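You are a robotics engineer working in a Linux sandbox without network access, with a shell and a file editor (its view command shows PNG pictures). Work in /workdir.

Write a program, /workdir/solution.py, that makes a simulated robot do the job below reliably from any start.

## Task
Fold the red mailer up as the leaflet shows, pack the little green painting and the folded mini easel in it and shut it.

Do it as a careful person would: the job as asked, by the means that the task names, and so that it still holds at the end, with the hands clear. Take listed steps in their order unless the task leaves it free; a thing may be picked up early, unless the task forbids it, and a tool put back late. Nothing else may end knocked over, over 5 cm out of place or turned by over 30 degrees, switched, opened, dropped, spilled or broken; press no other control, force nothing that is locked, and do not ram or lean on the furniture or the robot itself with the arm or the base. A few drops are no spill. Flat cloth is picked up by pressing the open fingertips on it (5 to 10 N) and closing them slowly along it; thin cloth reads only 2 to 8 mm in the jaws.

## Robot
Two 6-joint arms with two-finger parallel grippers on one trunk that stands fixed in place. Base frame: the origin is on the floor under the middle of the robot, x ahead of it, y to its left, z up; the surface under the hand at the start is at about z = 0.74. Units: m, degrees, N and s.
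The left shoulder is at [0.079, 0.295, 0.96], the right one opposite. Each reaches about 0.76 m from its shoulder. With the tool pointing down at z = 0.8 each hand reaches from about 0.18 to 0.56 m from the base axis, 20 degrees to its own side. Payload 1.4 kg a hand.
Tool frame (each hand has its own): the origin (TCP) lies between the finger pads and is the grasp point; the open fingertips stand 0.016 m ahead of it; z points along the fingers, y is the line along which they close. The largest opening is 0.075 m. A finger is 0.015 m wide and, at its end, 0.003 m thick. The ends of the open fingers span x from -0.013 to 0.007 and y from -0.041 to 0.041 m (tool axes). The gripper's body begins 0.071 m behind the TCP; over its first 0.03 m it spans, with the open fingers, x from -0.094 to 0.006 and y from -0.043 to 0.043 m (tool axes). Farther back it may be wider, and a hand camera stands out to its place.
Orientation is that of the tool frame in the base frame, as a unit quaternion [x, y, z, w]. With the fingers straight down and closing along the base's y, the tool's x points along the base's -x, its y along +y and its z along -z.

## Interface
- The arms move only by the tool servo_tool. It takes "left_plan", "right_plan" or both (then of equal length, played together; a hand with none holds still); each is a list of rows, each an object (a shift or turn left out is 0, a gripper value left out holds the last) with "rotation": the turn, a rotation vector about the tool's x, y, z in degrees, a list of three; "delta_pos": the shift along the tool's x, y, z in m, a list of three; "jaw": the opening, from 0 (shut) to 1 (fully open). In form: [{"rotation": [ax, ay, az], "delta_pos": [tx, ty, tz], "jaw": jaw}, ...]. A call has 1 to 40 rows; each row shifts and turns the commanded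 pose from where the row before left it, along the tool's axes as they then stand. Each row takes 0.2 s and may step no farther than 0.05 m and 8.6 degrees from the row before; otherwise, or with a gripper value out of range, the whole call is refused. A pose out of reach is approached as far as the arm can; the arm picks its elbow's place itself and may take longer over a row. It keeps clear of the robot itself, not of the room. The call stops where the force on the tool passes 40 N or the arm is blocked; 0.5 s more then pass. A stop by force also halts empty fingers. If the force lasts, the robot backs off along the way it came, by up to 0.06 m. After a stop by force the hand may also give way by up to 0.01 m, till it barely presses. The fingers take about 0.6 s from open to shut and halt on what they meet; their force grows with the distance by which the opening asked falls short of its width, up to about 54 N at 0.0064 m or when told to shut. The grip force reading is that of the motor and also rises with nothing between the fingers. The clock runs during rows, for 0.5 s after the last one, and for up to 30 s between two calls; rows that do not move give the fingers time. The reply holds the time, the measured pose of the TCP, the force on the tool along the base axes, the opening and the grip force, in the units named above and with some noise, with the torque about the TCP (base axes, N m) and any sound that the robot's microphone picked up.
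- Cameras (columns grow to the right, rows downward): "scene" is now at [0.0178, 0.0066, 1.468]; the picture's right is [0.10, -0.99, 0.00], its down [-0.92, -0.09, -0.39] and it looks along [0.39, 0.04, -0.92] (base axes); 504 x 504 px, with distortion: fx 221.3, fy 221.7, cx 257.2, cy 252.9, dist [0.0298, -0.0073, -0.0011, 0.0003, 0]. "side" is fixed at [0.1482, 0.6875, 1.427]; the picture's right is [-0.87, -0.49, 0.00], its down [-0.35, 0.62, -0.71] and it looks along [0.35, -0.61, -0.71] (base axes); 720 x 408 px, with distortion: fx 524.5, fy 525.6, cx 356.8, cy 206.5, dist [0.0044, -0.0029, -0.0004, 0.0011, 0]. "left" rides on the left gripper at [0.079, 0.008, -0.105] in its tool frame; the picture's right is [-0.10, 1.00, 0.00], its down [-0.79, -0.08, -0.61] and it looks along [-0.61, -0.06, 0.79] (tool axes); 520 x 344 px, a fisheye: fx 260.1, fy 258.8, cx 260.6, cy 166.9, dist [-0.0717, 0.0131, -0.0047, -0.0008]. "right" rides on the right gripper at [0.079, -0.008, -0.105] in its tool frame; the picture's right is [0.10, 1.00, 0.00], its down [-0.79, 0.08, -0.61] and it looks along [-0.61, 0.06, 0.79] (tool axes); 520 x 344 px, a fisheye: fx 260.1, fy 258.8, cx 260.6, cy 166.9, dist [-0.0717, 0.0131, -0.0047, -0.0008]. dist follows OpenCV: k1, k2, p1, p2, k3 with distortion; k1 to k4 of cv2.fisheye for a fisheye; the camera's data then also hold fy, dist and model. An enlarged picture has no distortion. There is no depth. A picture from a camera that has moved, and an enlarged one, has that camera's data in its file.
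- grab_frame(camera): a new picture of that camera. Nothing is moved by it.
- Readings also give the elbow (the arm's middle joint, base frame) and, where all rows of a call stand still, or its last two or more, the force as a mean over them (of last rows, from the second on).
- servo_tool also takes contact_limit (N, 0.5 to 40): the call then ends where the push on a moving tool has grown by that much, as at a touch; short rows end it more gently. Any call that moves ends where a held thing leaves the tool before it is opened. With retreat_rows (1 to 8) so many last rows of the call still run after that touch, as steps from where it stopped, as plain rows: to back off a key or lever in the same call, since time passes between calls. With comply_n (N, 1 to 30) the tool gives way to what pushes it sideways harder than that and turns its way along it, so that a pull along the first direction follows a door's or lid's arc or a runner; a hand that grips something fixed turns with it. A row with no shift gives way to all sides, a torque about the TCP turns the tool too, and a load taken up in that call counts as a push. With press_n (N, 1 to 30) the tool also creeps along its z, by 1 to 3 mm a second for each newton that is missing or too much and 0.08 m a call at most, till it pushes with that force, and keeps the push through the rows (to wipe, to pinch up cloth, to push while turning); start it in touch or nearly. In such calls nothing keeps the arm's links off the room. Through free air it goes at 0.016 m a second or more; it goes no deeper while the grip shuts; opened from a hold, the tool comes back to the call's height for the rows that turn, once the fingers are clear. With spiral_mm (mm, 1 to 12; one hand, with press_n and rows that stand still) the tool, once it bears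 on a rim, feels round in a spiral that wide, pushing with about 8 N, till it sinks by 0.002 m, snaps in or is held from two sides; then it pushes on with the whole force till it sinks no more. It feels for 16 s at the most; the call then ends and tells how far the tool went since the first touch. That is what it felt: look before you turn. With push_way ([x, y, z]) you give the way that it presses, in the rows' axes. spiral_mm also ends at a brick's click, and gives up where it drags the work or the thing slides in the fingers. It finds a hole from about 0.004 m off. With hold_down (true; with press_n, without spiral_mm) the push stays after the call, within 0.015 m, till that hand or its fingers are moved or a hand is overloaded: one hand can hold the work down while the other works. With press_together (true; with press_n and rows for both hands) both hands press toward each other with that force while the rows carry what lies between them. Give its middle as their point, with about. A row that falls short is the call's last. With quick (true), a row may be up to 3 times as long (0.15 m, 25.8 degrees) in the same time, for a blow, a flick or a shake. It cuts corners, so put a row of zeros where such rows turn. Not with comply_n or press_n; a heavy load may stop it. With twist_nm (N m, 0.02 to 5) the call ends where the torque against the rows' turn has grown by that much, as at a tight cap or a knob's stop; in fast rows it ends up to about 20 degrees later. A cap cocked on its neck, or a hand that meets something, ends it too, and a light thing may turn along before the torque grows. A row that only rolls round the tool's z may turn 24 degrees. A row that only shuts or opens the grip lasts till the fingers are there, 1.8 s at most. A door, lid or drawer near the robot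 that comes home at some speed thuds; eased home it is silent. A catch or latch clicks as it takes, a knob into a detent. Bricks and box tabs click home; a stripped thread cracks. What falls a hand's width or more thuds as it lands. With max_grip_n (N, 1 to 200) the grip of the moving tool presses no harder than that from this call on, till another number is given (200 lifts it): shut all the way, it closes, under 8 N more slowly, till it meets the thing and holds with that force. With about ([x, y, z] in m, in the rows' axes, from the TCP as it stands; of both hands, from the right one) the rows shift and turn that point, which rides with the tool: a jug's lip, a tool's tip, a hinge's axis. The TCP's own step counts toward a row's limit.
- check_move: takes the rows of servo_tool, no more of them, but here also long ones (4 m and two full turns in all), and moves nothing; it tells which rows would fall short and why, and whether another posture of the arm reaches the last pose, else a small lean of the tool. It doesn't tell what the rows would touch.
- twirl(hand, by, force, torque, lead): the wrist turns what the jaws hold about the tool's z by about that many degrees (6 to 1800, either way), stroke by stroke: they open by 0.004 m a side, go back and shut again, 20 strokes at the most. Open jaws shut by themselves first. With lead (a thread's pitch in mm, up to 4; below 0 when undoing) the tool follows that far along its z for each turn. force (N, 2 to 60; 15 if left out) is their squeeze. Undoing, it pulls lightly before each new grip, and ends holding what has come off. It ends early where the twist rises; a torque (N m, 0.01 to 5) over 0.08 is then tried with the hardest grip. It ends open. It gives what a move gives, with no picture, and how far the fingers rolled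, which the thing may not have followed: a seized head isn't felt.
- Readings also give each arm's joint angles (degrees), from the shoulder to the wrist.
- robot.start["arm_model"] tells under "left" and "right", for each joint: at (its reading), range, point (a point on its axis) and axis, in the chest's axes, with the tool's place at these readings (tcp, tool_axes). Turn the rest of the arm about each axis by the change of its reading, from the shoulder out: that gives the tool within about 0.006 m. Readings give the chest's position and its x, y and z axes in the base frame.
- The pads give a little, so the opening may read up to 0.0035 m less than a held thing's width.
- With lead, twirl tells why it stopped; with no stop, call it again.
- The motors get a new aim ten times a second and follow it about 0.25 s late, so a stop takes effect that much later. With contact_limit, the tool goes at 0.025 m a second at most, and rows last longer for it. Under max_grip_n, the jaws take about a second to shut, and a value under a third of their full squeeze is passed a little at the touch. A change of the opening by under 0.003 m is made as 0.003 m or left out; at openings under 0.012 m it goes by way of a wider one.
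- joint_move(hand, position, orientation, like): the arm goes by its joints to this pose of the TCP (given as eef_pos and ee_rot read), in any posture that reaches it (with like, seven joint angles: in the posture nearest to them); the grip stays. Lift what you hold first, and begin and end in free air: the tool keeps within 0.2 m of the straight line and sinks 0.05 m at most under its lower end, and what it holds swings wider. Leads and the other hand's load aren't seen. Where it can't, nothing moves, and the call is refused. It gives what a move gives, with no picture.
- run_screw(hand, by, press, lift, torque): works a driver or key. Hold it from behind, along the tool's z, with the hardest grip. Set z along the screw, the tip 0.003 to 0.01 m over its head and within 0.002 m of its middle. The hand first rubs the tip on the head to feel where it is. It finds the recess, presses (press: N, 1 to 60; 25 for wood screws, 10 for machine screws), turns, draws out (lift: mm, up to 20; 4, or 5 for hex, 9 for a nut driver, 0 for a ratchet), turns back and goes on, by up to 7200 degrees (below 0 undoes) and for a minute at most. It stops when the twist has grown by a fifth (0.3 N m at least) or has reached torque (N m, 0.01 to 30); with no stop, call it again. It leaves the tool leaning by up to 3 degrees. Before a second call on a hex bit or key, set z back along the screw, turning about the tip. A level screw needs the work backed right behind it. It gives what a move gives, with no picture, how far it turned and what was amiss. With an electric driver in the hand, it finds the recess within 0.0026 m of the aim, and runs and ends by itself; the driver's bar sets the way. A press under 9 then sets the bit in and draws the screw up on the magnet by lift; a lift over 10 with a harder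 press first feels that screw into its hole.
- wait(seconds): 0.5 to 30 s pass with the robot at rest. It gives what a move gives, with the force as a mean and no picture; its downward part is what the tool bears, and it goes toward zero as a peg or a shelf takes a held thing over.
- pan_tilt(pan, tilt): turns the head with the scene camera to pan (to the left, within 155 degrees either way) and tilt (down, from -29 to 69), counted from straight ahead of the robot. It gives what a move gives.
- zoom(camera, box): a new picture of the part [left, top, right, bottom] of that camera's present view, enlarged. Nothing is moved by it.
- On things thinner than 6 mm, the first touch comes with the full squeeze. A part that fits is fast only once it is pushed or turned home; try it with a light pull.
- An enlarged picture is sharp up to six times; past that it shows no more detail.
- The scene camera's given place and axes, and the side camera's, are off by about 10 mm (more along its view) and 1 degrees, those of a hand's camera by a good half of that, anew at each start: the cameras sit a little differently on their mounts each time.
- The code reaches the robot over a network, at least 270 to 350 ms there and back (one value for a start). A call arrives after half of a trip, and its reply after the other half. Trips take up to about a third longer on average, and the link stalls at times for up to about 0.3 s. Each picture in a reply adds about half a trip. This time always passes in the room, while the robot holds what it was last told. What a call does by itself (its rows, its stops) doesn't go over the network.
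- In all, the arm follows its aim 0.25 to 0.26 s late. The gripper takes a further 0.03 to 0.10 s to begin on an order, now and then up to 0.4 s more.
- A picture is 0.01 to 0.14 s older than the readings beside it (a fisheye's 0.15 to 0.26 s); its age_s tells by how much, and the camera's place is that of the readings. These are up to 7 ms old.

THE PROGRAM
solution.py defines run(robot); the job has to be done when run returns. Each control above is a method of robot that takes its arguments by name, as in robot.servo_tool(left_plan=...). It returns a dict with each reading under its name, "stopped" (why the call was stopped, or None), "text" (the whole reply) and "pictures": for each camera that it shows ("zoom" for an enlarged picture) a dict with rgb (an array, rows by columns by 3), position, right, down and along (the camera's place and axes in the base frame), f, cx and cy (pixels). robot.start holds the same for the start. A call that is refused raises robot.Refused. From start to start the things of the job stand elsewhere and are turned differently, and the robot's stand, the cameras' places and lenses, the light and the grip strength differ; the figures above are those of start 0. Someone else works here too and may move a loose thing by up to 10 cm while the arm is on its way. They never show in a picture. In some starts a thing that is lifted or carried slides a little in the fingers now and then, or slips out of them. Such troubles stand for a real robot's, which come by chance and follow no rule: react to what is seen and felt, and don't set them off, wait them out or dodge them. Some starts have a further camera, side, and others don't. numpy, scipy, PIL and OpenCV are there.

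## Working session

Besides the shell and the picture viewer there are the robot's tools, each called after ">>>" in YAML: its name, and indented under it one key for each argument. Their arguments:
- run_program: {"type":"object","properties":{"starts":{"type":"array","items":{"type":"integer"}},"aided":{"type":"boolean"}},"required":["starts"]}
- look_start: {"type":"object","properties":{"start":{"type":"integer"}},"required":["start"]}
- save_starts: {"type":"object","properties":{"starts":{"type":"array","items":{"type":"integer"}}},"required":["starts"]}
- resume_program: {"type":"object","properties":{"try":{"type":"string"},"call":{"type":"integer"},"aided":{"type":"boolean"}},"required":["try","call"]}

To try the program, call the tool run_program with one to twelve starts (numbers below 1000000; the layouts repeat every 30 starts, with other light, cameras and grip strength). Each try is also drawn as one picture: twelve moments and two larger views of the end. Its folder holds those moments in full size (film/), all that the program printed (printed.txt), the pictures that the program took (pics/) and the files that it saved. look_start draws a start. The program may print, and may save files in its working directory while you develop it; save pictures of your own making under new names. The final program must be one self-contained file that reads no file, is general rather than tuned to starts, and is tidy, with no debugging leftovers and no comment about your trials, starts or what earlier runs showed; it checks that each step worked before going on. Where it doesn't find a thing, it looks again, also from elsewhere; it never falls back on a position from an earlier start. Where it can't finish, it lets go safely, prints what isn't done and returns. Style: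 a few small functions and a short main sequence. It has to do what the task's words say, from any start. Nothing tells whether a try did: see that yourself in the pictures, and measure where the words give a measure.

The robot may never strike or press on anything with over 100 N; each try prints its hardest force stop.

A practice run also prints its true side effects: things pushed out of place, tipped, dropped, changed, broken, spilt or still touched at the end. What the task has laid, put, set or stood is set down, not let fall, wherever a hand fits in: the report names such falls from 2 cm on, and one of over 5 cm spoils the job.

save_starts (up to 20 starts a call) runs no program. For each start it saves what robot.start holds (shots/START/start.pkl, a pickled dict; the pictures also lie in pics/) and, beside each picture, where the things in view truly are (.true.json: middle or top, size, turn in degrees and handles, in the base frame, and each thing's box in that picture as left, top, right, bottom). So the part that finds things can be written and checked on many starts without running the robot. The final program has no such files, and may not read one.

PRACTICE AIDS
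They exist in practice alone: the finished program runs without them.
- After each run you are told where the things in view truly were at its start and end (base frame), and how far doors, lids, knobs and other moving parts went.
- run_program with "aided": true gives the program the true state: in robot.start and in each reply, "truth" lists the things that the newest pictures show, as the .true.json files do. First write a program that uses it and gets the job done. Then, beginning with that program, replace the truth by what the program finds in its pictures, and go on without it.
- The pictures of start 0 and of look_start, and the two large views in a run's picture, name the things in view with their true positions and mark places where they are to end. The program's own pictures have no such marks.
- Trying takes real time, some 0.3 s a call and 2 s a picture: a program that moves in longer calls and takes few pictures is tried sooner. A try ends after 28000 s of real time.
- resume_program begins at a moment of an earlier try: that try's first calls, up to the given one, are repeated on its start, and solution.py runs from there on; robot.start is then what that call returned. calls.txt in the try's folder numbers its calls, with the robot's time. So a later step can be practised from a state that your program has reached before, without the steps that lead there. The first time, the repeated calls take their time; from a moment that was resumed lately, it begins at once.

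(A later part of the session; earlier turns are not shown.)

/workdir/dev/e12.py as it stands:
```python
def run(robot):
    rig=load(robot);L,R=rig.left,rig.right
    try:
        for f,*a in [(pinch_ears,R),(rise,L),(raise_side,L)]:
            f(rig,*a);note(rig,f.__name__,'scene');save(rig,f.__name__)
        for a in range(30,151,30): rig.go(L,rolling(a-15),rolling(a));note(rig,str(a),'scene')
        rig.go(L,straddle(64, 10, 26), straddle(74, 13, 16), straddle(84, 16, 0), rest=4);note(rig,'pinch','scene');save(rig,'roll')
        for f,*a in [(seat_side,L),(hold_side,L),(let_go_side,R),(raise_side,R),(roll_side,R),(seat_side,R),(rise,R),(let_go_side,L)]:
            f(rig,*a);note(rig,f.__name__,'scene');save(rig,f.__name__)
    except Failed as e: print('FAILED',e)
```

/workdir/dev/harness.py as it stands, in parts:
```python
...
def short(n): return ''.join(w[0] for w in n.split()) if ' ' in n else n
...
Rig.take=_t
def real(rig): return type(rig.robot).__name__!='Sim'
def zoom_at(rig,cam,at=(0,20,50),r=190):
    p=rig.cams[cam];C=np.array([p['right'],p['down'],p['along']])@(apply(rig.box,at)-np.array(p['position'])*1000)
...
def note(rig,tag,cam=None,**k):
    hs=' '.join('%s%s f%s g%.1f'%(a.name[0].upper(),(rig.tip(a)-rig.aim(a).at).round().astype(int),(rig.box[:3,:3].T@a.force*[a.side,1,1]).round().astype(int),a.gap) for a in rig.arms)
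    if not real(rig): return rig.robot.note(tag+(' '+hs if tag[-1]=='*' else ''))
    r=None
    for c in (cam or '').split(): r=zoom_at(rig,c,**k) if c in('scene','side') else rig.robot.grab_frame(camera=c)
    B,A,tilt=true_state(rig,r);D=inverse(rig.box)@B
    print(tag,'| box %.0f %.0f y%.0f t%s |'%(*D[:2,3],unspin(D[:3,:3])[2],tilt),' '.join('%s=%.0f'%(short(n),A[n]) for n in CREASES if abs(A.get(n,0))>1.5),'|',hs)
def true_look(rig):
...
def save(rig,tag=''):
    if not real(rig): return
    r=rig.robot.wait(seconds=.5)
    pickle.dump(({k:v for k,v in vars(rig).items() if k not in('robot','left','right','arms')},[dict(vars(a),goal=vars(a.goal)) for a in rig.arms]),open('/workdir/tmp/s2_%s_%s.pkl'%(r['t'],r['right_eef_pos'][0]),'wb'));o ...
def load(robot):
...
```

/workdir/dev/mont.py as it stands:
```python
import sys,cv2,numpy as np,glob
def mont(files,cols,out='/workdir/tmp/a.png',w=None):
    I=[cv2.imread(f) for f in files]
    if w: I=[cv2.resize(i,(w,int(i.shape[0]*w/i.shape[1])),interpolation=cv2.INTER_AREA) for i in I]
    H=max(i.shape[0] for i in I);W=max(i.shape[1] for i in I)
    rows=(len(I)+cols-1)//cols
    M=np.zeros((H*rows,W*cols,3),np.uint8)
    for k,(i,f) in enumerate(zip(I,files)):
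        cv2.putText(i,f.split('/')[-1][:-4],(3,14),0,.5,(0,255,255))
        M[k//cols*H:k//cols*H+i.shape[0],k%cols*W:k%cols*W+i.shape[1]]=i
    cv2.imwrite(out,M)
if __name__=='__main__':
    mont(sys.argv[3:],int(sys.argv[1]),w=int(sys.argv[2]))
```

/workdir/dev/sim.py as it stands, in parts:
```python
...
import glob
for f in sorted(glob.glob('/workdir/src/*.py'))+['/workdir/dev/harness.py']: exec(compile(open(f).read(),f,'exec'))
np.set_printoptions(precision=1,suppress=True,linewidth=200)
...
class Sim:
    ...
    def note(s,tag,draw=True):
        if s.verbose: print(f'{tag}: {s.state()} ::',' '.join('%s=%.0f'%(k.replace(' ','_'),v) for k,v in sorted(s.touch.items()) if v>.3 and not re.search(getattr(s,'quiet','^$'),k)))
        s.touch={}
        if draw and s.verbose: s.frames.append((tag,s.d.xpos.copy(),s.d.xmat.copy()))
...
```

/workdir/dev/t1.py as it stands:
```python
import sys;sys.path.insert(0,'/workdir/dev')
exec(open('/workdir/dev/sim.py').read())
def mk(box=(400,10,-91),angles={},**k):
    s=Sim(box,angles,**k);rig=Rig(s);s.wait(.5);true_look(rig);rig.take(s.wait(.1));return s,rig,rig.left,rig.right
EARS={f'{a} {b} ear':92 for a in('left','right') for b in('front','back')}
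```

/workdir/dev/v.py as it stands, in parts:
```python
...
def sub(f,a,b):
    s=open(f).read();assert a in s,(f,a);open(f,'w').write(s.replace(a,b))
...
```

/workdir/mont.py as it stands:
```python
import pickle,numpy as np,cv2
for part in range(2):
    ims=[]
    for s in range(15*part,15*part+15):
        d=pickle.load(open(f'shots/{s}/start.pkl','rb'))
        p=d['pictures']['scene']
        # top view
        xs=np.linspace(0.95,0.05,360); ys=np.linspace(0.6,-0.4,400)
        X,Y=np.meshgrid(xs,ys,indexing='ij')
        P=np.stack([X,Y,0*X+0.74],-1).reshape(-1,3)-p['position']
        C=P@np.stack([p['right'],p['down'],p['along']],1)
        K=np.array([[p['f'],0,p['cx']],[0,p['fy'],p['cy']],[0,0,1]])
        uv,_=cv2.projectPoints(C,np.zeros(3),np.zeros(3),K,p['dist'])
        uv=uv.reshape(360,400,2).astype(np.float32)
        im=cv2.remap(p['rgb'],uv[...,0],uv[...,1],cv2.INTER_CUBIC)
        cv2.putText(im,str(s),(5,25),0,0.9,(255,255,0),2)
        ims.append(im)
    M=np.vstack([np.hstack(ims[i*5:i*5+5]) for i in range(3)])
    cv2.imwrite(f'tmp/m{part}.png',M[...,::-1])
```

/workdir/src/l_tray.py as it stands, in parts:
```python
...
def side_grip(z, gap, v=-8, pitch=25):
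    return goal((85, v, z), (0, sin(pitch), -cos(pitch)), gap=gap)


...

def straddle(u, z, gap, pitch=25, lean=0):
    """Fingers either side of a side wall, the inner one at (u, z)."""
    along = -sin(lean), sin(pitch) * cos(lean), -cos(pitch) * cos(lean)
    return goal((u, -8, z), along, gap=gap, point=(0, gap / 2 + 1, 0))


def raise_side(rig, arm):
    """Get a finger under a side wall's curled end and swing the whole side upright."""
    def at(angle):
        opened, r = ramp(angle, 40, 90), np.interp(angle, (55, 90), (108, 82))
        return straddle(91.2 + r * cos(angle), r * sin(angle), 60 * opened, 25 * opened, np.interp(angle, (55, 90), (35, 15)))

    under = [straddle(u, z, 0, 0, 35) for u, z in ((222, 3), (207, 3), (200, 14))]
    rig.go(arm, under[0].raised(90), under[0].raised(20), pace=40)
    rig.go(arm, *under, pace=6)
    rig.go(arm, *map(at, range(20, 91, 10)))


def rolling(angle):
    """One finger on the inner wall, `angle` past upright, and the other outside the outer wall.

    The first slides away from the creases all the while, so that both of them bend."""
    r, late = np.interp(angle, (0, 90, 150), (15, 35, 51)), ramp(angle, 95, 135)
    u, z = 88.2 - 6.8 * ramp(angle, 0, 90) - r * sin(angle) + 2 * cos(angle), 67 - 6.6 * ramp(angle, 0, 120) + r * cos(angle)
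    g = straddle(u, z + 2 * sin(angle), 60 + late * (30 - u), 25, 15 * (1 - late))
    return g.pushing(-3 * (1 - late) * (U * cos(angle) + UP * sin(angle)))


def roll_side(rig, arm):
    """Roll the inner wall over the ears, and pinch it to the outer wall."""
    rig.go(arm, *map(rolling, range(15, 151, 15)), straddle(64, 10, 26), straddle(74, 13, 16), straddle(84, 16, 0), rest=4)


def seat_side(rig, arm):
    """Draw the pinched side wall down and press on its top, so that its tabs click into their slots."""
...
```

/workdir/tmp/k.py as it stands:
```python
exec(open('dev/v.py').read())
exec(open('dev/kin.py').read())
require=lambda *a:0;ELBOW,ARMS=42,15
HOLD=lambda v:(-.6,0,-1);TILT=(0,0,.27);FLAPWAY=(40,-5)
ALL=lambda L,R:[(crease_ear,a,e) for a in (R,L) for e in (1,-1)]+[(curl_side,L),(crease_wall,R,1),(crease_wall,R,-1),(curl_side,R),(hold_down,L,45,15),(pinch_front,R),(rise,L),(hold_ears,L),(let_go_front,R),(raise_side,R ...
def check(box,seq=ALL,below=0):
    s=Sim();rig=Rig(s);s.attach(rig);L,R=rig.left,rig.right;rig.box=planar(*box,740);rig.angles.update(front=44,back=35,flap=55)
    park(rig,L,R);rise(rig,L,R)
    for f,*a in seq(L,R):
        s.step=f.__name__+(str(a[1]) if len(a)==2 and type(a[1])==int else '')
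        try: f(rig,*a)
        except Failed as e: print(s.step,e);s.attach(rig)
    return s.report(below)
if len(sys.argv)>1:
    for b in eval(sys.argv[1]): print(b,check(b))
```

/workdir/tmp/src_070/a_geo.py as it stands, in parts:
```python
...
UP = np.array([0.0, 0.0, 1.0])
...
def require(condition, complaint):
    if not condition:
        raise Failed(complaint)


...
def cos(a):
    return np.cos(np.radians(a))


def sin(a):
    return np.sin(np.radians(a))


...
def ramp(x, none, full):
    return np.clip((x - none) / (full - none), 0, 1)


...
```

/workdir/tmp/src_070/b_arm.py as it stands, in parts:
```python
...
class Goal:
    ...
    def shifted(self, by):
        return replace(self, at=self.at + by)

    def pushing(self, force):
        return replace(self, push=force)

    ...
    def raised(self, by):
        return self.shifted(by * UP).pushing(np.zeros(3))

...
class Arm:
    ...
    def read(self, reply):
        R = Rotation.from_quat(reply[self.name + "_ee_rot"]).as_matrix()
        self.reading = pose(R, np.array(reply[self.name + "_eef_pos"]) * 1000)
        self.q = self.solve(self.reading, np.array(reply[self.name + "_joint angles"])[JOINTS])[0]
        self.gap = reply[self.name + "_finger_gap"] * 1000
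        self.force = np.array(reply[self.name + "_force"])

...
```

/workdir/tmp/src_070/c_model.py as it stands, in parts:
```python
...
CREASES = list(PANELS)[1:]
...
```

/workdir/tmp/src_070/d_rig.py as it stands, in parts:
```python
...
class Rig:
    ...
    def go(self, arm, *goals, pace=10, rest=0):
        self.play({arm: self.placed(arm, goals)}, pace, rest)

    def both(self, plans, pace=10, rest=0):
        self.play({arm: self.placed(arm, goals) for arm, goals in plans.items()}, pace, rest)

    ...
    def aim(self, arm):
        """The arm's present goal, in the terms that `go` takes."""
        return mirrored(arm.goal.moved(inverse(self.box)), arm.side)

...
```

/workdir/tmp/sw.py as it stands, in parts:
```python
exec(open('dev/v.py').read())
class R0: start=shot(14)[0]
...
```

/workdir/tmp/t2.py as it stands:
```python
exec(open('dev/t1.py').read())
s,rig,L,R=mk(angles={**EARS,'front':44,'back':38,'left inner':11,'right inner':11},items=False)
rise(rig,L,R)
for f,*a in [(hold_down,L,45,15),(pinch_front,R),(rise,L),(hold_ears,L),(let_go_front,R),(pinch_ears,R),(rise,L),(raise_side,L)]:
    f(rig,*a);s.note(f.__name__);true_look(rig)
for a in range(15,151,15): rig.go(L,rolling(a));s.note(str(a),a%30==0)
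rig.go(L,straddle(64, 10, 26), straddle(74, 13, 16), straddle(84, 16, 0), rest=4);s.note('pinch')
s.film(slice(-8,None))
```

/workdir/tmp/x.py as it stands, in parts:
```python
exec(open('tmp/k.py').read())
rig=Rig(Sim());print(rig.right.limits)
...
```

```bash
cd /workdir; python3 dev/mont.py 3 500 $(ls runs/071_start5/pics/*zoom.png | tail -13 | head -3); ./sv 071
```

```text
/workdir/runs/071_start5
pinch_ears:282 rise:287 raise_side:292 roll:305 seat_side:317 hold_side:320 let_go_side:327 raise_side:332 
```

View /workdir/tmp/a.png

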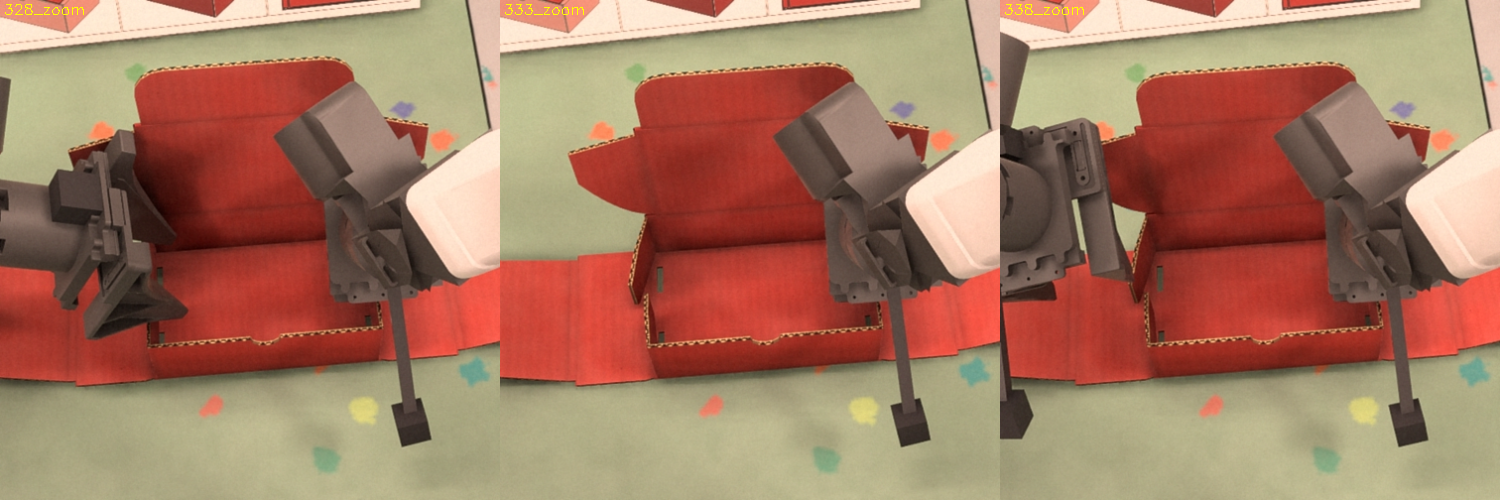

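```bash
cd /workdir; python3 - <<'E'
exec(open('dev/v.py').read())
sub('src/l_tray.py',"((222, 3), (207, 3), (200, 14))","((234, 2), (205, 2), (199, 14))")
sub('dev/harness.py',"""' '.join('%s=%.0f'%(short(n),A[n]) for n in CREASES if abs(A.get(n,0))>1.5),'|',hs)""","""' '.join('%s=%.0f'%(short(n),A[n]) for n in CREASES if n in A and abs(A[n]-SEEN.get(n,0))>1.5 and not SEEN.update({n:A[n]})),'|',hs)""")
sub('dev/harness.py',"def real(rig)","SEEN={}\ndef real(rig)")
E
./mk2 dev/e12.py
```

```text
(no output)
```

>>> resume_program:
  try: "070_start5"
  call: 275
  aided: true

```text
start 5: the program ran to its end; ended at 736 s after 58 calls; force stops 1, the hardest at 48 N; side effects: mailer left front ear is still touched; mailer right inner is still touched; picture: runs/072_start5/film.png
truly, at the start (base frame, m): red mailer middle [0.384, 0.215, 0.741], turned -75.0 degrees; little green painting middle [0.294, -0.011, 0.748], turned -44.0 degrees; red mailer inside top [0.388, 0.216, 0.743], turned -75.0 degrees; folded mini easel middle [0.467, -0.094, 0.749], turned -11.0 degrees; red mailer front wall middle [0.302, 0.192, 0.741], turned to 0.0 degrees (shut 90.0, open 0.0); red mailer left front ear middle [0.274, 0.299, 0.741], turned to -0.0 degrees (shut 90.0, open 0.0); red mailer left outer wall middle [0.353, 0.329, 0.741], turned to -0.0 degrees (shut 90.0, open 0.0); red mailer right front ear middle [0.332, 0.087, 0.741], turned to -0.0 degrees (shut 90.0, open 0.0); red mailer left wall top middle [0.344, 0.361, 0.741], turned to 0.0 degrees (shut 90.0, open 0.0); red mailer back wall middle [0.468, 0.238, 0.741], turned to -0.0 degrees (shut 90.0, open 0.0); red mailer right outer wall middle [0.416, 0.101, 0.741], turned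 to -0.0 degrees (shut 90.0, open 0.0); red mailer left back ear middle [0.437, 0.344, 0.741], turned to 0.0 degrees (shut 90.0, open 0.0); red mailer left inner wall middle [0.336, 0.392, 0.741], turned to 0.0 degrees (shut 90.0, open 0.0); red mailer right wall top middle [0.424, 0.07, 0.741], turned to 0.0 degrees (shut 90.0, open 0.0); red mailer right back ear middle [0.495, 0.132, 0.741], turned to 0.0 degrees (shut 90.0, open 0.0); poured clock face middle [0.565, -0.585, 0.788], turned -90.0 degrees
truly, at the end (base frame, m): red mailer middle [0.433, 0.027, 0.741], turned -80.0 degrees; little green painting middle [0.41, -0.409, 0.748], turned -108.0 degrees; red mailer inside top [0.437, 0.028, 0.743], turned -80.0 degrees; folded mini easel middle [0.402, -0.32, 0.749], turned -94.0 degrees; red mailer left front ear middle [0.387, 0.1, 0.77], turned to 100.8 degrees (shut 90.0, open 0.0); red mailer right wall top middle [0.449, -0.056, 0.803], turned to 37.0 degrees (shut 90.0, open 0.0); red mailer right inner wall middle [0.443, -0.027, 0.814], turned to 35.7 degrees (shut 90.0, open 0.0); red mailer right outer wall middle [0.449, -0.059, 0.771], turned to 91.5 degrees (shut 90.0, open 0.0); red mailer left outer wall middle [0.412, 0.143, 0.742], turned to 0.7 degrees (shut 90.0, open 0.0); red mailer right front ear middle [0.409, -0.047, 0.77], turned to 130.5 degrees (shut 90.0, open 0.0); red mailer left back ear middle [0.474, 0.129, 0.778], turned to 71.4 degrees (shut 90.0, open 0.0); red mailer left wall top middle [0.406, 0.175, 0.743], turned to 3.5 degrees (shut 90.0, open 0.0); red mailer front wall middle [0.378, 0.017, 0.771], turned to 89.5 degrees (shut 90.0, open 0.0); red mailer right back ear middle [0.505, -0.04, 0.779], turned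 to 102.8 degrees (shut 90.0, open 0.0); red mailer left inner wall middle [0.4, 0.206, 0.75], turned to 9.7 degrees (shut 90.0, open 0.0); red mailer back wall middle [0.509, 0.041, 0.763], turned to 46.9 degrees (shut 90.0, open 0.0)
truly, parts that move: red mailer front wall turns from 90 (shut) to 0 (open) degrees: 0 at the start, 0 to 89.5 on the way, 89.5 at the end; red mailer left front ear turns from 90 (shut) to 0 (open) degrees: -0 at the start, -0 to 100.8 on the way, 100.8 at the end; red mailer left outer wall turns from 90 (shut) to 0 (open) degrees: -0 at the start, -0.1 to 0.9 on the way, 0.7 at the end; red mailer right front ear turns from 90 (shut) to 0 (open) degrees: -0 at the start, -0 to 132 on the way, 130.5 at the end; red mailer left wall top turns from 90 (shut) to 0 (open) degrees: 0 at the start, 0 to 6.4 on the way, 3.5 at the end; red mailer back wall turns from 90 (shut) to 0 (open) degrees: -0 at the start, -0 to 92.1 on the way, 46.9 at the end; red mailer right outer wall turns from 90 (shut) to 0 (open) degrees: -0 at the start, -0 to 91.6 on the way, 91.5 at the end; red mailer left back ear turns from 90 (shut) to 0 (open) degrees: 0 at the start, 0 to 81.8 on the way, 71.4 at the end
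pinch_ears | box -5 3 y1 t0 | front=89 back=92 rfe=90 rbe=90 rt=2 ri=11 lfe=90 lbe=82 lw=-2 lt=2 | R[-1 -1 -1] f[ 0 -1 15] g2.0 L[ 3 -3 -8] f[ 0  0 18] g61.4
rise | box -5 3 y1 t0 | lfe=87 lbe=73 | R[-1 -1 -1] f[ 1 -1 14] g2.0 L[-1 -1  1] f[ 0 -1  0] g61.5
raise_side | box -5 3 y1 t0 | li=10 | R[ 0  0 -1] f[ 0 -2 12] g2.0 L[-1 -6 -1] f[-1  3 -1] g59.5
30 | box -5 3 y1 t0 |  | R[ 0  0 -1] f[ 0 -2 13] g2.0 L[-5  0  2] f[ 1 -2  1] g59.5
60 | box -5 3 y1 t0 |  | R[-1  0 -1] f[ 1 -2 13] g2.0 L[ 0 -3 -2] f[ 1 -3  1] g59.5
90 | box -5 3 y1 t0 |  | R[-1  0 -1] f[ 0 -1 12] g2.0 L[ 3 -4 -2] f[-1 -1  1] g59.5
120 | box -5 3 y1 t0 |  | R[-1  0 -1] f[ 1 -2 12] g2.0 L[ 2 -1 -2] f[ 2 -2  1] g51.2
150 | box -5 3 y1 t0 | lfe=90 | R[-1  0 -1] f[-1 -2 12] g2.0 L[ 0 -2 -1] f[0 0 0] g35.5
pinch | box -5 3 y1 t0 |  | R[-1  0 -1] f[ 1 -2 13] g2.0 L[-1 -3 -3] f[-3  3  0] g2.0
seat_side | box -5 3 y2 t0 | lfe=86 lbe=71 | R[-1  0 -1] f[ 0 -1 13] g2.0 L[-2  1  0] f[ 0  0 -2] g4.1
hold_side | box -6 4 y1 t0 | lfe=91 | R[-1  0 -1] f[-1  0 10] g2.0 L[ 0 -2 -3] f[-2  1 15] g2.0
let_go_side | box -5 2 y0 t1 | back=46 | R[1 3 1] f[ 0 -2 -1] g20.1 L[ 0 -2 -3] f[-1  0 12] g2.0
raise_side | box -5 2 y0 t1 | ro=83 rt=6 ri=15 | R[ 2 -4 -2] f[0 2 0] g59.7 L[ 0 -2 -3] f[ 0  0 11] g2.0
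   >> stopped in row 15 (right hand): the force on the tool passed its limit at 48 N (the readings are from after the stop); the commanded pose is now the measured one
FAILED stopped in row 15 (right hand): the force on the tool passed its limit at 48 N (the readings are from after the stop); the commanded pose is now the measured one
```

```bash
cd /workdir; cat > dev/e12.py <<'E'
def run(robot):
    rig=load(robot);L,R=rig.left,rig.right
    try:
        for f,*a in [(pinch_ears,R),(rise,L)]: f(rig,*a)
        def at(angle):
            opened, r = ramp(angle, 50, 90), np.interp(angle, (45, 90), (108, 82))
            g = straddle(91.2 + r * cos(angle), 2+r * sin(angle), 60 * opened, 25 * opened, np.interp(angle, (40, 90), (50, 15)))
            return g.pushing(-5*ramp(angle,50,20)*(U*cos(angle)+UP*sin(angle)))
        g=straddle(230,2,0,0,50)
        rig.go(L,g.raised(90),g.raised(20),pace=40);rig.go(L,g,pace=6);note(rig,'down','scene side',at=(-200,0,20),r=80)
        for a in (0,10,20,40):
            rig.go(L,at(a),pace=8);note(rig,str(a),'side',at=(-170,0,30),r=110)
        rig.go(L,*map(at,range(50,91,10)));note(rig,'up','scene')
        require(SEEN.get('left outer',0)>50,'not up')
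        for a in range(30,151,30): rig.go(L,rolling(a-15),rolling(a));note(rig,str(a),'scene')
        rig.go(L,straddle(64, 10, 26), straddle(74, 13, 16), straddle(84, 16, 0), rest=4);note(rig,'pinch','scene');save(rig,'roll')
        for f,*a in [(seat_side,L),(hold_side,L),(let_go_side,R),(raise_side,R),(roll_side,R),(seat_side,R),(rise,R),(let_go_side,L)]:
            f(rig,*a);note(rig,f.__name__,'scene');save(rig,f.__name__)
    except Failed as e: print('FAILED',e)
E
./mk2 dev/e12.py
```

```text
(no output)
```

>>> resume_program:
  try: "070_start5"
  call: 275
  aided: true

```text
start 5: the program ran to its end; ended at 676 s after 22 calls; force stops 0; side effects: mailer right front ear is still touched; mailer right back ear is still touched; picture: runs/073_start5/film.png
truly, at the start (base frame, m): red mailer middle [0.384, 0.215, 0.741], turned -75.0 degrees; little green painting middle [0.294, -0.011, 0.748], turned -44.0 degrees; red mailer inside top [0.388, 0.216, 0.743], turned -75.0 degrees; folded mini easel middle [0.467, -0.094, 0.749], turned -11.0 degrees; red mailer front wall middle [0.302, 0.192, 0.741], turned to 0.0 degrees (shut 90.0, open 0.0); red mailer left front ear middle [0.274, 0.299, 0.741], turned to -0.0 degrees (shut 90.0, open 0.0); red mailer left outer wall middle [0.353, 0.329, 0.741], turned to -0.0 degrees (shut 90.0, open 0.0); red mailer right front ear middle [0.332, 0.087, 0.741], turned to -0.0 degrees (shut 90.0, open 0.0); red mailer left wall top middle [0.344, 0.361, 0.741], turned to 0.0 degrees (shut 90.0, open 0.0); red mailer back wall middle [0.468, 0.238, 0.741], turned to -0.0 degrees (shut 90.0, open 0.0); red mailer right outer wall middle [0.416, 0.101, 0.741], turned to -0.0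 degrees (shut 90.0, open 0.0); red mailer left back ear middle [0.437, 0.344, 0.741], turned to 0.0 degrees (shut 90.0, open 0.0); red mailer left inner wall middle [0.336, 0.392, 0.741], turned to 0.0 degrees (shut 90.0, open 0.0); red mailer right wall top middle [0.424, 0.07, 0.741], turned to 0.0 degrees (shut 90.0, open 0.0); red mailer right back ear middle [0.495, 0.132, 0.741], turned to 0.0 degrees (shut 90.0, open 0.0); poured clock face middle [0.565, -0.585, 0.788], turned -90.0 degrees
truly, at the end (base frame, m): red mailer middle [0.42, 0.008, 0.742], turned -89.0 degrees; little green painting middle [0.41, -0.409, 0.748], turned -108.0 degrees; red mailer inside top [0.424, 0.008, 0.743], turned -89.0 degrees; folded mini easel middle [0.402, -0.32, 0.749], turned -94.0 degrees; red mailer right back ear middle [0.453, -0.076, 0.769], turned to 90.7 degrees (shut 90.0, open 0.0); red mailer right front ear middle [0.39, -0.077, 0.77], turned to 90.9 degrees (shut 90.0, open 0.0); red mailer right outer wall middle [0.423, -0.11, 0.742], turned to 1.1 degrees (shut 90.0, open 0.0); red mailer right wall top middle [0.424, -0.143, 0.742], turned to 1.6 degrees (shut 90.0, open 0.0); red mailer left front ear middle [0.386, 0.093, 0.771], turned to 87.3 degrees (shut 90.0, open 0.0); red mailer left lid wing middle [0.473, 0.107, 0.857], turned to -1.4 degrees (shut 90.0, open 0.0); red mailer left back ear middle [0.45, 0.1, 0.77], turned to 74.5 degrees (shut 90.0, open 0.0); red mailer left outer wall middle [0.417, 0.126, 0.742], turned to -0.3 degrees (shut 90.0, open 0.0); red mailer left wall top middle [0.417, 0.159, 0.743], turned to 5.9 degrees (shut 90.0, open 0.0); red mailer left inner wall middle [0.416, 0.19, 0.751], turned to 10.0 degrees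 (shut 90.0, open 0.0); red mailer right inner wall middle [0.424, -0.174, 0.749], turned to 10.9 degrees (shut 90.0, open 0.0); red mailer back wall middle [0.476, 0.009, 0.772], turned to 91.8 degrees (shut 90.0, open 0.0)
truly, parts that move: red mailer front wall turns from 90 (shut) to 0 (open) degrees: 0 at the start, 0 to 88.7 on the way, 88.5 at the end; red mailer left front ear turns from 90 (shut) to 0 (open) degrees: -0 at the start, -0 to 90.8 on the way, 87.3 at the end; red mailer left outer wall turns from 90 (shut) to 0 (open) degrees: -0 at the start, -0.3 to 3.4 on the way, -0.3 at the end; red mailer right front ear turns from 90 (shut) to 0 (open) degrees: -0 at the start, -0 to 91 on the way, 90.9 at the end; red mailer left wall top turns from 90 (shut) to 0 (open) degrees: 0 at the start, 0 to 14.1 on the way, 5.9 at the end; red mailer back wall turns from 90 (shut) to 0 (open) degrees: -0 at the start, -0 to 92 on the way, 91.8 at the end; red mailer right outer wall turns from 90 (shut) to 0 (open) degrees: -0 at the start, -0 to 1.3 on the way, 1.1 at the end; red mailer left back ear turns from 90 (shut) to 0 (open) degrees: 0 at the start, 0 to 81.9 on the way, 74.5 at the end
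down | box -5 3 y1 t0 | front=89 back=92 rfe=90 rbe=90 rt=2 ri=11 lt=2 li=10 | R[ 0 -1 -2] f[ 1 -1 15] g2.0 L[0 0 0] f[-1 -2  1] g0.0
0 | box -5 3 y1 t0 | lbe=74 lt=5 li=13 | R[ 0 -1 -2] f[ 0 -1 14] g2.0 L[-4 -3  3] f[ 1  3 -2] g0.0
10 | box -5 3 y1 t0 | lo=3 lt=9 li=18 | R[ 0  0 -1] f[ 2 -3 13] g2.0 L[-4 -2  1] f[ 1  2 -4] g0.0
20 | box -5 3 y1 t1 | lt=14 li=25 | R[ 0  0 -1] f[ 2 -3 14] g2.0 L[-4 -2  1] f[ 1  2 -3] g0.0
40 | box -5 3 y1 t0 | lo=-0 lt=6 li=10 | R[-1  0 -1] f[ 1 -1 13] g2.0 L[-1 -2 -2] f[1 2 0] g0.0
up | box -5 3 y1 t0 | lfe=87 | R[-1  0 -1] f[ 1 -2 13] g2.0 L[-2 -5 -1] f[ 1  2 -1] g59.8
FAILED not up
```

```bash
cd /workdir; python3 dev/mont.py 4 400 $(ls runs/073_start5/pics/*zoom.png | awk -F/ '$4>="320"' | head -8)
```

```text
(no output)
```

View /workdir/tmp/a.png

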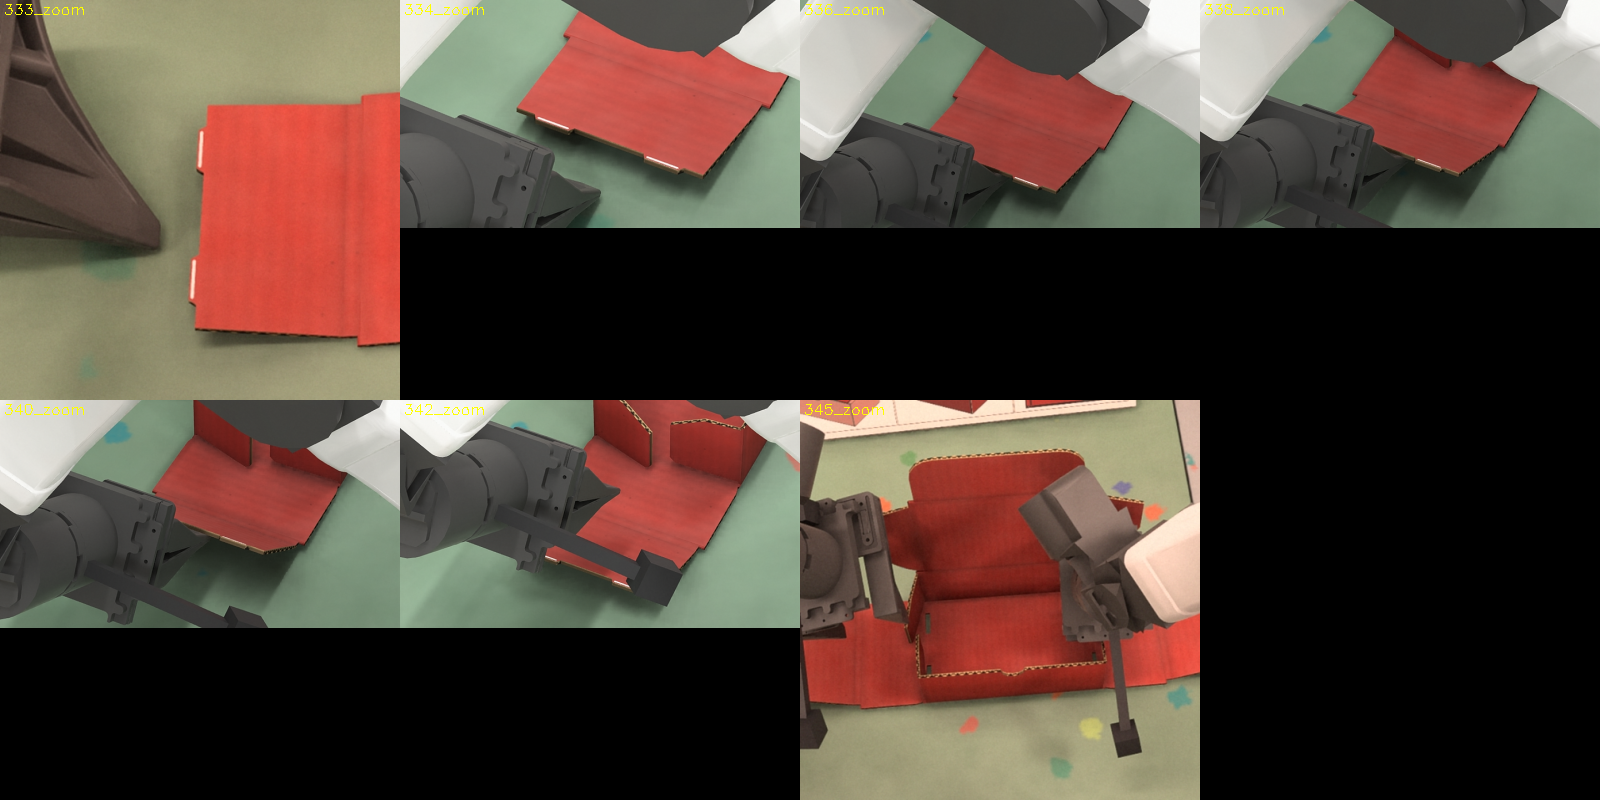

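```bash
cd /workdir; python3 - <<'E'
s=open('src/l_tray.py').read()
a=s.index('    def at(angle):\n        opened, r');b=s.index('def rolling')
s=s[:a]+'''    def at(angle):
        late = ramp(angle, 35, 90)
        return straddle(91.2 + 84 * cos(angle), 84 * sin(angle), 60 * late ** 2, 25 * late, 55 - 40 * late)

    under = [straddle(u, z, 0, 0, 55) for u, z in ((232, 2), (203, 2), (192, 12), (176, 14))]
    rig.go(arm, under[0].raised(90), under[0].raised(20), pace=40)
    rig.go(arm, under[0], *[g.pushing(-2 * U) for g in under[1:]], pace=7)
    rig.go(arm, *[at(a).pushing(3 * (UP * cos(a + 30) - U * sin(a + 30))) for a in range(20, 91, 10)])


'''+s[b:]
open('src/l_tray.py','w').write(s)
E
cat > dev/e12.py <<'E'
def run(robot):
    rig=load(robot);L,R=rig.left,rig.right
    try:
        for f,*a in [(pinch_ears,R),(rise,L),(raise_side,L)]: f(rig,*a)
        note(rig,'up','scene')
        require(SEEN.get('left outer',90)>50,'not up')
        for a in range(30,151,30): rig.go(L,rolling(a-15),rolling(a));note(rig,str(a),'left')
        rig.go(L,straddle(64, 10, 26), straddle(74, 13, 16), straddle(84, 16, 0), rest=4);note(rig,'pinch','left');save(rig,'roll')
        require(L.gap>5,'gap')
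        for f,*a in [(seat_side,L),(hold_side,L),(let_go_side,R),(raise_side,R),(roll_side,R),(seat_side,R),(rise,R),(let_go_side,L)]:
            f(rig,*a);note(rig,f.__name__,'scene');save(rig,f.__name__)
    except Failed as e: print('FAILED',e)
E
./mk2 dev/e12.py; python3 tmp/t2.py | cut -c1-200 | tail -14 | head -4;  python3 - <<'E'
exec(open('dev/v.py').read())
sub('tmp/k.py',"(let_go_front,R),(raise_side,R),(roll_side,R),(seat_side,R),(hold_side,R),(rise,L),(raise_side,L),(roll_side,L),(seat_side,L),(rise,L),(let_go_side,R)","(let_go_front,R),(pinch_ears,R),(rise,L),(raise_side,L),(roll_side,L),(seat_side,L),(hold_side,L),(let_go_side,R),(raise_side,R),(roll_side,R),(seat_side,R),(rise,R),(let_go_side,L)")
E
python3 tmp/k.py "[(375,10,-91),(435,10,-91)]"
```

```text
rise: box 400 10 -0 y-90 t0 front=88 back=91 rfe=90 rbe=90 ri=11 lfe=92 lbe=92 li=11 :: L.a0|left_back_ear=26 L.b0|left_front_ear=1 R.a0|right_back_ear=25 R.a0|right_front_ear=18 R.a1|right_front_ear=
raise_side: box 400 10 -0 y-90 t0 front=88 back=91 rfe=90 rbe=90 ri=11 lfe=92 lbe=92 lo=87 lt=4 li=17 :: L.b0|left_inner=11 L.b1|left_inner=13 R.a0|right_back_ear=36 R.a0|right_front_ear=21 R.a1|right
15: box 400 10 -0 y-90 t0 front=88 back=91 rfe=90 rbe=90 ri=11 lfe=92 lbe=92 lo=91 lt=6 li=19 :: L.b0|left_inner=3 R.a0|right_back_ear=15 R.a0|right_front_ear=17 R.a1|right_front_ear=16 R.a2|right_fro
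30: box 400 10 -0 y-90 t0 front=88 back=91 rfe=90 rbe=90 ri=11 lfe=92 lbe=93 lo=91 lt=10 li=24 :: L.b0|left_inner=4 R.a0|right_back_ear=15 R.a0|right_front_ear=18 R.a1|right_front_ear=17 R.a2|right_fr
(375, 10, -91) roll_side.arms=-6(70,-7,27)
(435, 10, -91) 
```

>>> resume_program:
  try: "070_start5"
  call: 275
  aided: true

```text
start 5: the program ran to its end; ended at 669 s after 12 calls; force stops 0; side effects: mailer right front ear is still touched; mailer right back ear is still touched; mailer left inner is still touched; picture: runs/074_start5/film.png
truly, at the start (base frame, m): red mailer middle [0.384, 0.215, 0.741], turned -75.0 degrees; little green painting middle [0.294, -0.011, 0.748], turned -44.0 degrees; red mailer inside top [0.388, 0.216, 0.743], turned -75.0 degrees; folded mini easel middle [0.467, -0.094, 0.749], turned -11.0 degrees; red mailer front wall middle [0.302, 0.192, 0.741], turned to 0.0 degrees (shut 90.0, open 0.0); red mailer left front ear middle [0.274, 0.299, 0.741], turned to -0.0 degrees (shut 90.0, open 0.0); red mailer left outer wall middle [0.353, 0.329, 0.741], turned to -0.0 degrees (shut 90.0, open 0.0); red mailer right front ear middle [0.332, 0.087, 0.741], turned to -0.0 degrees (shut 90.0, open 0.0); red mailer left wall top middle [0.344, 0.361, 0.741], turned to 0.0 degrees (shut 90.0, open 0.0); red mailer back wall middle [0.468, 0.238, 0.741], turned to -0.0 degrees (shut 90.0, open 0.0); red mailer right outer wall middle [0.416, 0.101, 0.741], turned to -0.0 degrees (shut 90.0, open 0.0); red mailer left back ear middle [0.437, 0.344, 0.741], turned to 0.0 degrees (shut 90.0, open 0.0); red mailer left inner wall middle [0.336, 0.392, 0.741], turned to 0.0 degrees (shut 90.0, open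 0.0); red mailer right wall top middle [0.424, 0.07, 0.741], turned to 0.0 degrees (shut 90.0, open 0.0); red mailer right back ear middle [0.495, 0.132, 0.741], turned to 0.0 degrees (shut 90.0, open 0.0); poured clock face middle [0.565, -0.585, 0.788], turned -90.0 degrees
truly, at the end (base frame, m): red mailer middle [0.422, 0.001, 0.741], turned -88.0 degrees; little green painting middle [0.41, -0.409, 0.748], turned -108.0 degrees; red mailer inside top [0.426, 0.001, 0.743], turned -88.0 degrees; folded mini easel middle [0.402, -0.32, 0.749], turned -94.0 degrees; red mailer right back ear middle [0.455, -0.082, 0.769], turned to 92.4 degrees (shut 90.0, open 0.0); red mailer right front ear middle [0.392, -0.084, 0.77], turned to 92.7 degrees (shut 90.0, open 0.0); red mailer right outer wall middle [0.425, -0.117, 0.742], turned to 0.4 degrees (shut 90.0, open 0.0); red mailer left inner wall middle [0.417, 0.155, 0.779], turned to 24.2 degrees (shut 90.0, open 0.0); red mailer right wall top middle [0.426, -0.15, 0.742], turned to 1.6 degrees (shut 90.0, open 0.0); red mailer left front ear middle [0.387, 0.086, 0.77], turned to 86.3 degrees (shut 90.0, open 0.0); red mailer left wall top middle [0.418, 0.15, 0.747], turned to 56.7 degrees (shut 90.0, open 0.0); red mailer left lid wing middle [0.474, 0.101, 0.856], turned to -1.4 degrees (shut 90.0, open 0.0); red mailer left outer wall middle [0.419, 0.119, 0.743], turned to 2.6 degrees (shut 90.0, open 0.0); red mailer left back ear middle [0.451, 0.094, 0.769], turned to 73.7 degrees (shut 90.0, open 0.0); red mailer back wall middle [0.477, 0.002, 0.771], turned to 92.0 degrees (shut 90.0, open 0.0); red mailer front wall middle [0.365, -0.001, 0.771], turned to 88.7 degrees (shut 90.0, open 0.0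)
truly, parts that move: red mailer front wall turns from 90 (shut) to 0 (open) degrees: 0 at the start, 0 to 88.7 on the way, 88.7 at the end; red mailer left front ear turns from 90 (shut) to 0 (open) degrees: -0 at the start, -0 to 90.9 on the way, 86.3 at the end; red mailer left outer wall turns from 90 (shut) to 0 (open) degrees: -0 at the start, -0 to 2.7 on the way, 2.6 at the end; red mailer right front ear turns from 90 (shut) to 0 (open) degrees: -0 at the start, -0 to 92.7 on the way, 92.7 at the end; red mailer left wall top turns from 90 (shut) to 0 (open) degrees: 0 at the start, 0 to 58 on the way, 56.7 at the end; red mailer back wall turns from 90 (shut) to 0 (open) degrees: -0 at the start, -0 to 92 on the way, 92 at the end; red mailer right outer wall turns from 90 (shut) to 0 (open) degrees: -0 at the start, -0 to 0.4 on the way, 0.4 at the end; red mailer left back ear turns from 90 (shut) to 0 (open) degrees: 0 at the start, 0 to 81.9 on the way, 73.7 at the end
up | box 2 5 y2 t0 | front=89 back=92 rfe=93 rbe=92 rt=2 lfe=86 lbe=74 lo=3 lt=57 li=24 | R[ 3  1 -1] f[ 1 -2 13] g2.0 L[-3 -7 -2] f[ 1  3 -1] g60.5
FAILED not up
```

```bash
cd /workdir; python3 - <<'E'
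exec(open('dev/v.py').read())
sub('src/l_tray.py','def straddle(','''def push_ears(rig, arm):
    """Push both ears of this side well in, since one that splays out blocks the side wall."""
    g = side_grip(16, 0, 3)
    rig.go(arm, g.shifted(40 * U).raised(75), g.shifted(40 * U).raised(10), pace=35)
    rig.go(arm, g.shifted(32 * U), g.shifted(-26 * U).pushing(-2 * U), pace=12)
    rig.go(arm, g.shifted(20 * U), g.shifted(70 * U).raised(45), pace=25)


def straddle(''')
sub('dev/e12.py','(raise_side,L)','(push_ears,L),(note,"pushed","scene"),(raise_side,L)')
sub('dev/e12.py','(raise_side,R)','(push_ears,R),(raise_side,R)')
E
./mk2 dev/e12.py
```

```text
(no output)
```

>>> resume_program:
  try: "070_start5"
  call: 275
  aided: true

```text
start 5: the program ran to its end; ended at 711 s after 42 calls; force stops 1, the hardest at 55 N; side effects: mailer right front ear is still touched; mailer right back ear is still touched; mailer left inner is still touched; picture: runs/075_start5/film.png
truly, at the start (base frame, m): red mailer middle [0.384, 0.215, 0.741], turned -75.0 degrees; little green painting middle [0.294, -0.011, 0.748], turned -44.0 degrees; red mailer inside top [0.388, 0.216, 0.743], turned -75.0 degrees; folded mini easel middle [0.467, -0.094, 0.749], turned -11.0 degrees; red mailer front wall middle [0.302, 0.192, 0.741], turned to 0.0 degrees (shut 90.0, open 0.0); red mailer left front ear middle [0.274, 0.299, 0.741], turned to -0.0 degrees (shut 90.0, open 0.0); red mailer left outer wall middle [0.353, 0.329, 0.741], turned to -0.0 degrees (shut 90.0, open 0.0); red mailer right front ear middle [0.332, 0.087, 0.741], turned to -0.0 degrees (shut 90.0, open 0.0); red mailer left wall top middle [0.344, 0.361, 0.741], turned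 to 0.0 degrees (shut 90.0, open 0.0); red mailer back wall middle [0.468, 0.238, 0.741], turned to -0.0 degrees (shut 90.0, open 0.0); red mailer right outer wall middle [0.416, 0.101, 0.741], turned to -0.0 degrees (shut 90.0, open 0.0); red mailer left back ear middle [0.437, 0.344, 0.741], turned to 0.0 degrees (shut 90.0, open 0.0); red mailer left inner wall middle [0.336, 0.392, 0.741], turned to 0.0 degrees (shut 90.0, open 0.0); red mailer right wall top middle [0.424, 0.07, 0.741], turned to 0.0 degrees (shut 90.0, open 0.0); red mailer right back ear middle [0.495, 0.132, 0.741], turned to 0.0 degrees (shut 90.0, open 0.0); poured clock face middle [0.565, -0.585, 0.788], turned -90.0 degrees
truly, at the end (base frame, m): red mailer middle [0.424, 0.01, 0.741], turned -90.0 degrees; little green painting middle [0.41, -0.409, 0.748], turned -108.0 degrees; red mailer inside top [0.428, 0.01, 0.743], turned -90.0 degrees; folded mini easel middle [0.402, -0.32, 0.749], turned -94.0 degrees; red mailer right back ear middle [0.454, -0.076, 0.769], turned to 89.1 degrees (shut 90.0, open 0.0); red mailer left inner wall middle [0.424, 0.104, 0.799], turned to 94.1 degrees (shut 90.0, open 0.0); red mailer right front ear middle [0.391, -0.076, 0.77], turned to 89.0 degrees (shut 90.0, open 0.0); red mailer right outer wall middle [0.423, -0.108, 0.742], turned to 0.9 degrees (shut 90.0, open 0.0); red mailer left front ear middle [0.391, 0.092, 0.77], turned to 96.1 degrees (shut 90.0, open 0.0); red mailer left wall top middle [0.424, 0.133, 0.793], turned to 26.2 degrees (shut 90.0, open 0.0); red mailer left outer wall middle [0.424, 0.115, 0.766], turned to 54.6 degrees (shut 90.0, open 0.0); red mailer right wall top middle [0.423, -0.141, 0.743], turned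 to 1.6 degrees (shut 90.0, open 0.0); red mailer left back ear middle [0.454, 0.093, 0.769], turned to 94.4 degrees (shut 90.0, open 0.0); red mailer left lid wing middle [0.479, 0.108, 0.856], turned to -1.5 degrees (shut 90.0, open 0.0); red mailer right inner wall middle [0.423, -0.173, 0.749], turned to 10.9 degrees (shut 90.0, open 0.0); red mailer back wall middle [0.479, 0.01, 0.771], turned to 91.9 degrees (shut 90.0, open 0.0)
truly, parts that move: red mailer front wall turns from 90 (shut) to 0 (open) degrees: 0 at the start, 0 to 88.9 on the way, 88.2 at the end; red mailer left front ear turns from 90 (shut) to 0 (open) degrees: -0 at the start, -0 to 136.9 on the way, 96.1 at the end; red mailer left outer wall turns from 90 (shut) to 0 (open) degrees: -0 at the start, -0 to 90.6 on the way, 54.6 at the end; red mailer right front ear turns from 90 (shut) to 0 (open) degrees: -0 at the start, -0 to 90 on the way, 89 at the end; red mailer left wall top turns from 90 (shut) to 0 (open) degrees: 0 at the start, 0 to 60.1 on the way, 26.2 at the end; red mailer back wall turns from 90 (shut) to 0 (open) degrees: -0 at the start, -0 to 92.4 on the way, 91.9 at the end; red mailer right outer wall turns from 90 (shut) to 0 (open) degrees: -0 at the start, -0 to 0.9 on the way, 0.9 at the end; red mailer left back ear turns from 90 (shut) to 0 (open) degrees: 0 at the start, 0 to 120.4 on the way, 94.4 at the end
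pushed | box -7 8 y-2 t0 | back=92 rfe=87 rbe=87 rt=2 ri=11 lfe=91 lbe=87 lt=2 li=10 | R[ 0  0 -1] f[ 1 -2 12] g2.0 L[ 0 -1  0] f[-1  2 -1] g0.0
up | box -7 8 y-2 t0 | lbe=89 lw=-5 lo=87 lt=9 li=18 | R[ 0  0 -1] f[-1 -1 13] g2.0 L[-3 -5  0] f[1 2 1] g59.5
30 | box -7 8 y-2 t0 | lo=90 lt=12 li=25 | R[ 0  0 -1] f[ 0 -1 12] g2.0 L[ 3 -1 -1] f[ 4 -2  2] g59.3
60 | box -7 8 y-2 t0 | lt=22 li=44 | R[ 0  0 -1] f[ 1  0 13] g2.0 L[10 -1 -2] f[ 8 -3  6] g59.2
90 | box -7 8 y-2 t0 | front=88 lfe=93 lbe=93 lw=-3 lt=30 li=71 | R[ 0  0 -1] f[ 0 -2 15] g2.0 L[ 4  1 -1] f[ 3 -1  4] g59.7
120 | box -7 8 y-2 t0 | lt=28 li=91 | R[ 0  0 -1] f[ 0 -1 14] g2.0 L[-3  2  3] f[ 2 -2  4] g51.7
150 | box -7 8 y-2 t0 | li=121 | R[ 0  1 -1] f[ 1 -2 15] g2.0 L[1 3 3] f[ 1 -1  4] g33.5
pinch | box -6 6 y0 t0 | rfe=89 rbe=89 lfe=90 lbe=90 lt=56 li=124 | R[ 0  1 -1] f[ 1 -1 14] g2.0 L[1 0 0] f[-2  2 -4] g8.2
seat_side | box -7 6 y0 t0 | lw=-2 lo=52 lt=33 li=71 | R[-1  1 -1] f[ 0 -1 13] g2.0 L[-2  0  1] f[ 0  0 -1] g4.3
   >> stopped in row 7 (left hand): the force on the tool passed its limit at 55 N (the readings are from after the stop); the commanded pose is now the measured one
FAILED stopped in row 7 (left hand): the force on the tool passed its limit at 55 N (the readings are from after the stop); the commanded pose is now the measured one
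```

```bash
cd /workdir; python3 - <<'E'
s=open('src/l_tray.py').read()
a=s.index('def rolling');b=s.index('def roll_side')
s=s[:a]+'''def rolling(angle):
    """One finger on the inner wall, `angle` past upright, and the other outside the outer wall.

    The first begins close to the two creases, or the inner of them would take all the bend."""
    along, out = UP * cos(angle) - U * sin(angle), U * cos(angle) + UP * sin(angle)
    r, late = np.interp(angle, (0, 105, 150), (14, 19, 54)), ramp(angle, 105, 150)
    u, _, z = (88.2, 0, 60.4) + r * along + (4 + 4 * late) * out
    return straddle(u, z, 55 + late * (35 - u), 25, 15 * (1 - late)).pushing(-170 / r * out + 2 * along)


'''+s[b:]
s=s.replace('84 * sin(angle), 60 * late ** 2','79 * sin(angle), 55 * late ** 2')
open('src/l_tray.py','w').write(s)
E
cat > dev/e12.py <<'E'
def run(robot):
    rig=load(robot);L,R=rig.left,rig.right
    try:
        for f,*a in [(pinch_ears,R),(rise,L),(push_ears,L),(raise_side,L)]: f(rig,*a)
        note(rig,'up','left')
        hold=rig.aim(R)
        for a in (30,45,60,75,90,105,120,150):
            g=rolling(a);rig.both({L:[rolling(135)]*(a==150)+[g],R:[hold.pushing(-18*UP+.5*g.push*U)]});note(rig,str(a),'left')
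        rig.go(L,straddle(64, 10, 26), straddle(74, 13, 16), straddle(84, 16, 0), rest=4);note(rig,'pinch','left');save(rig,'roll')
        require(L.gap>5,'gap')
        seat_side(rig,L);note(rig,'seat','left')
        require('click' in rig.heard,'no click')
        for f,*a in [(hold_side,L),(let_go_side,R),(push_ears,R),(raise_side,R),(roll_side,R),(seat_side,R),(rise,R),(let_go_side,L)]:
            f(rig,*a);note(rig,f.__name__,'right');save(rig,f.__name__)
    except Failed as e: print('FAILED',e)
E
./mk2 dev/e12.py
```

```text
(no output)
```

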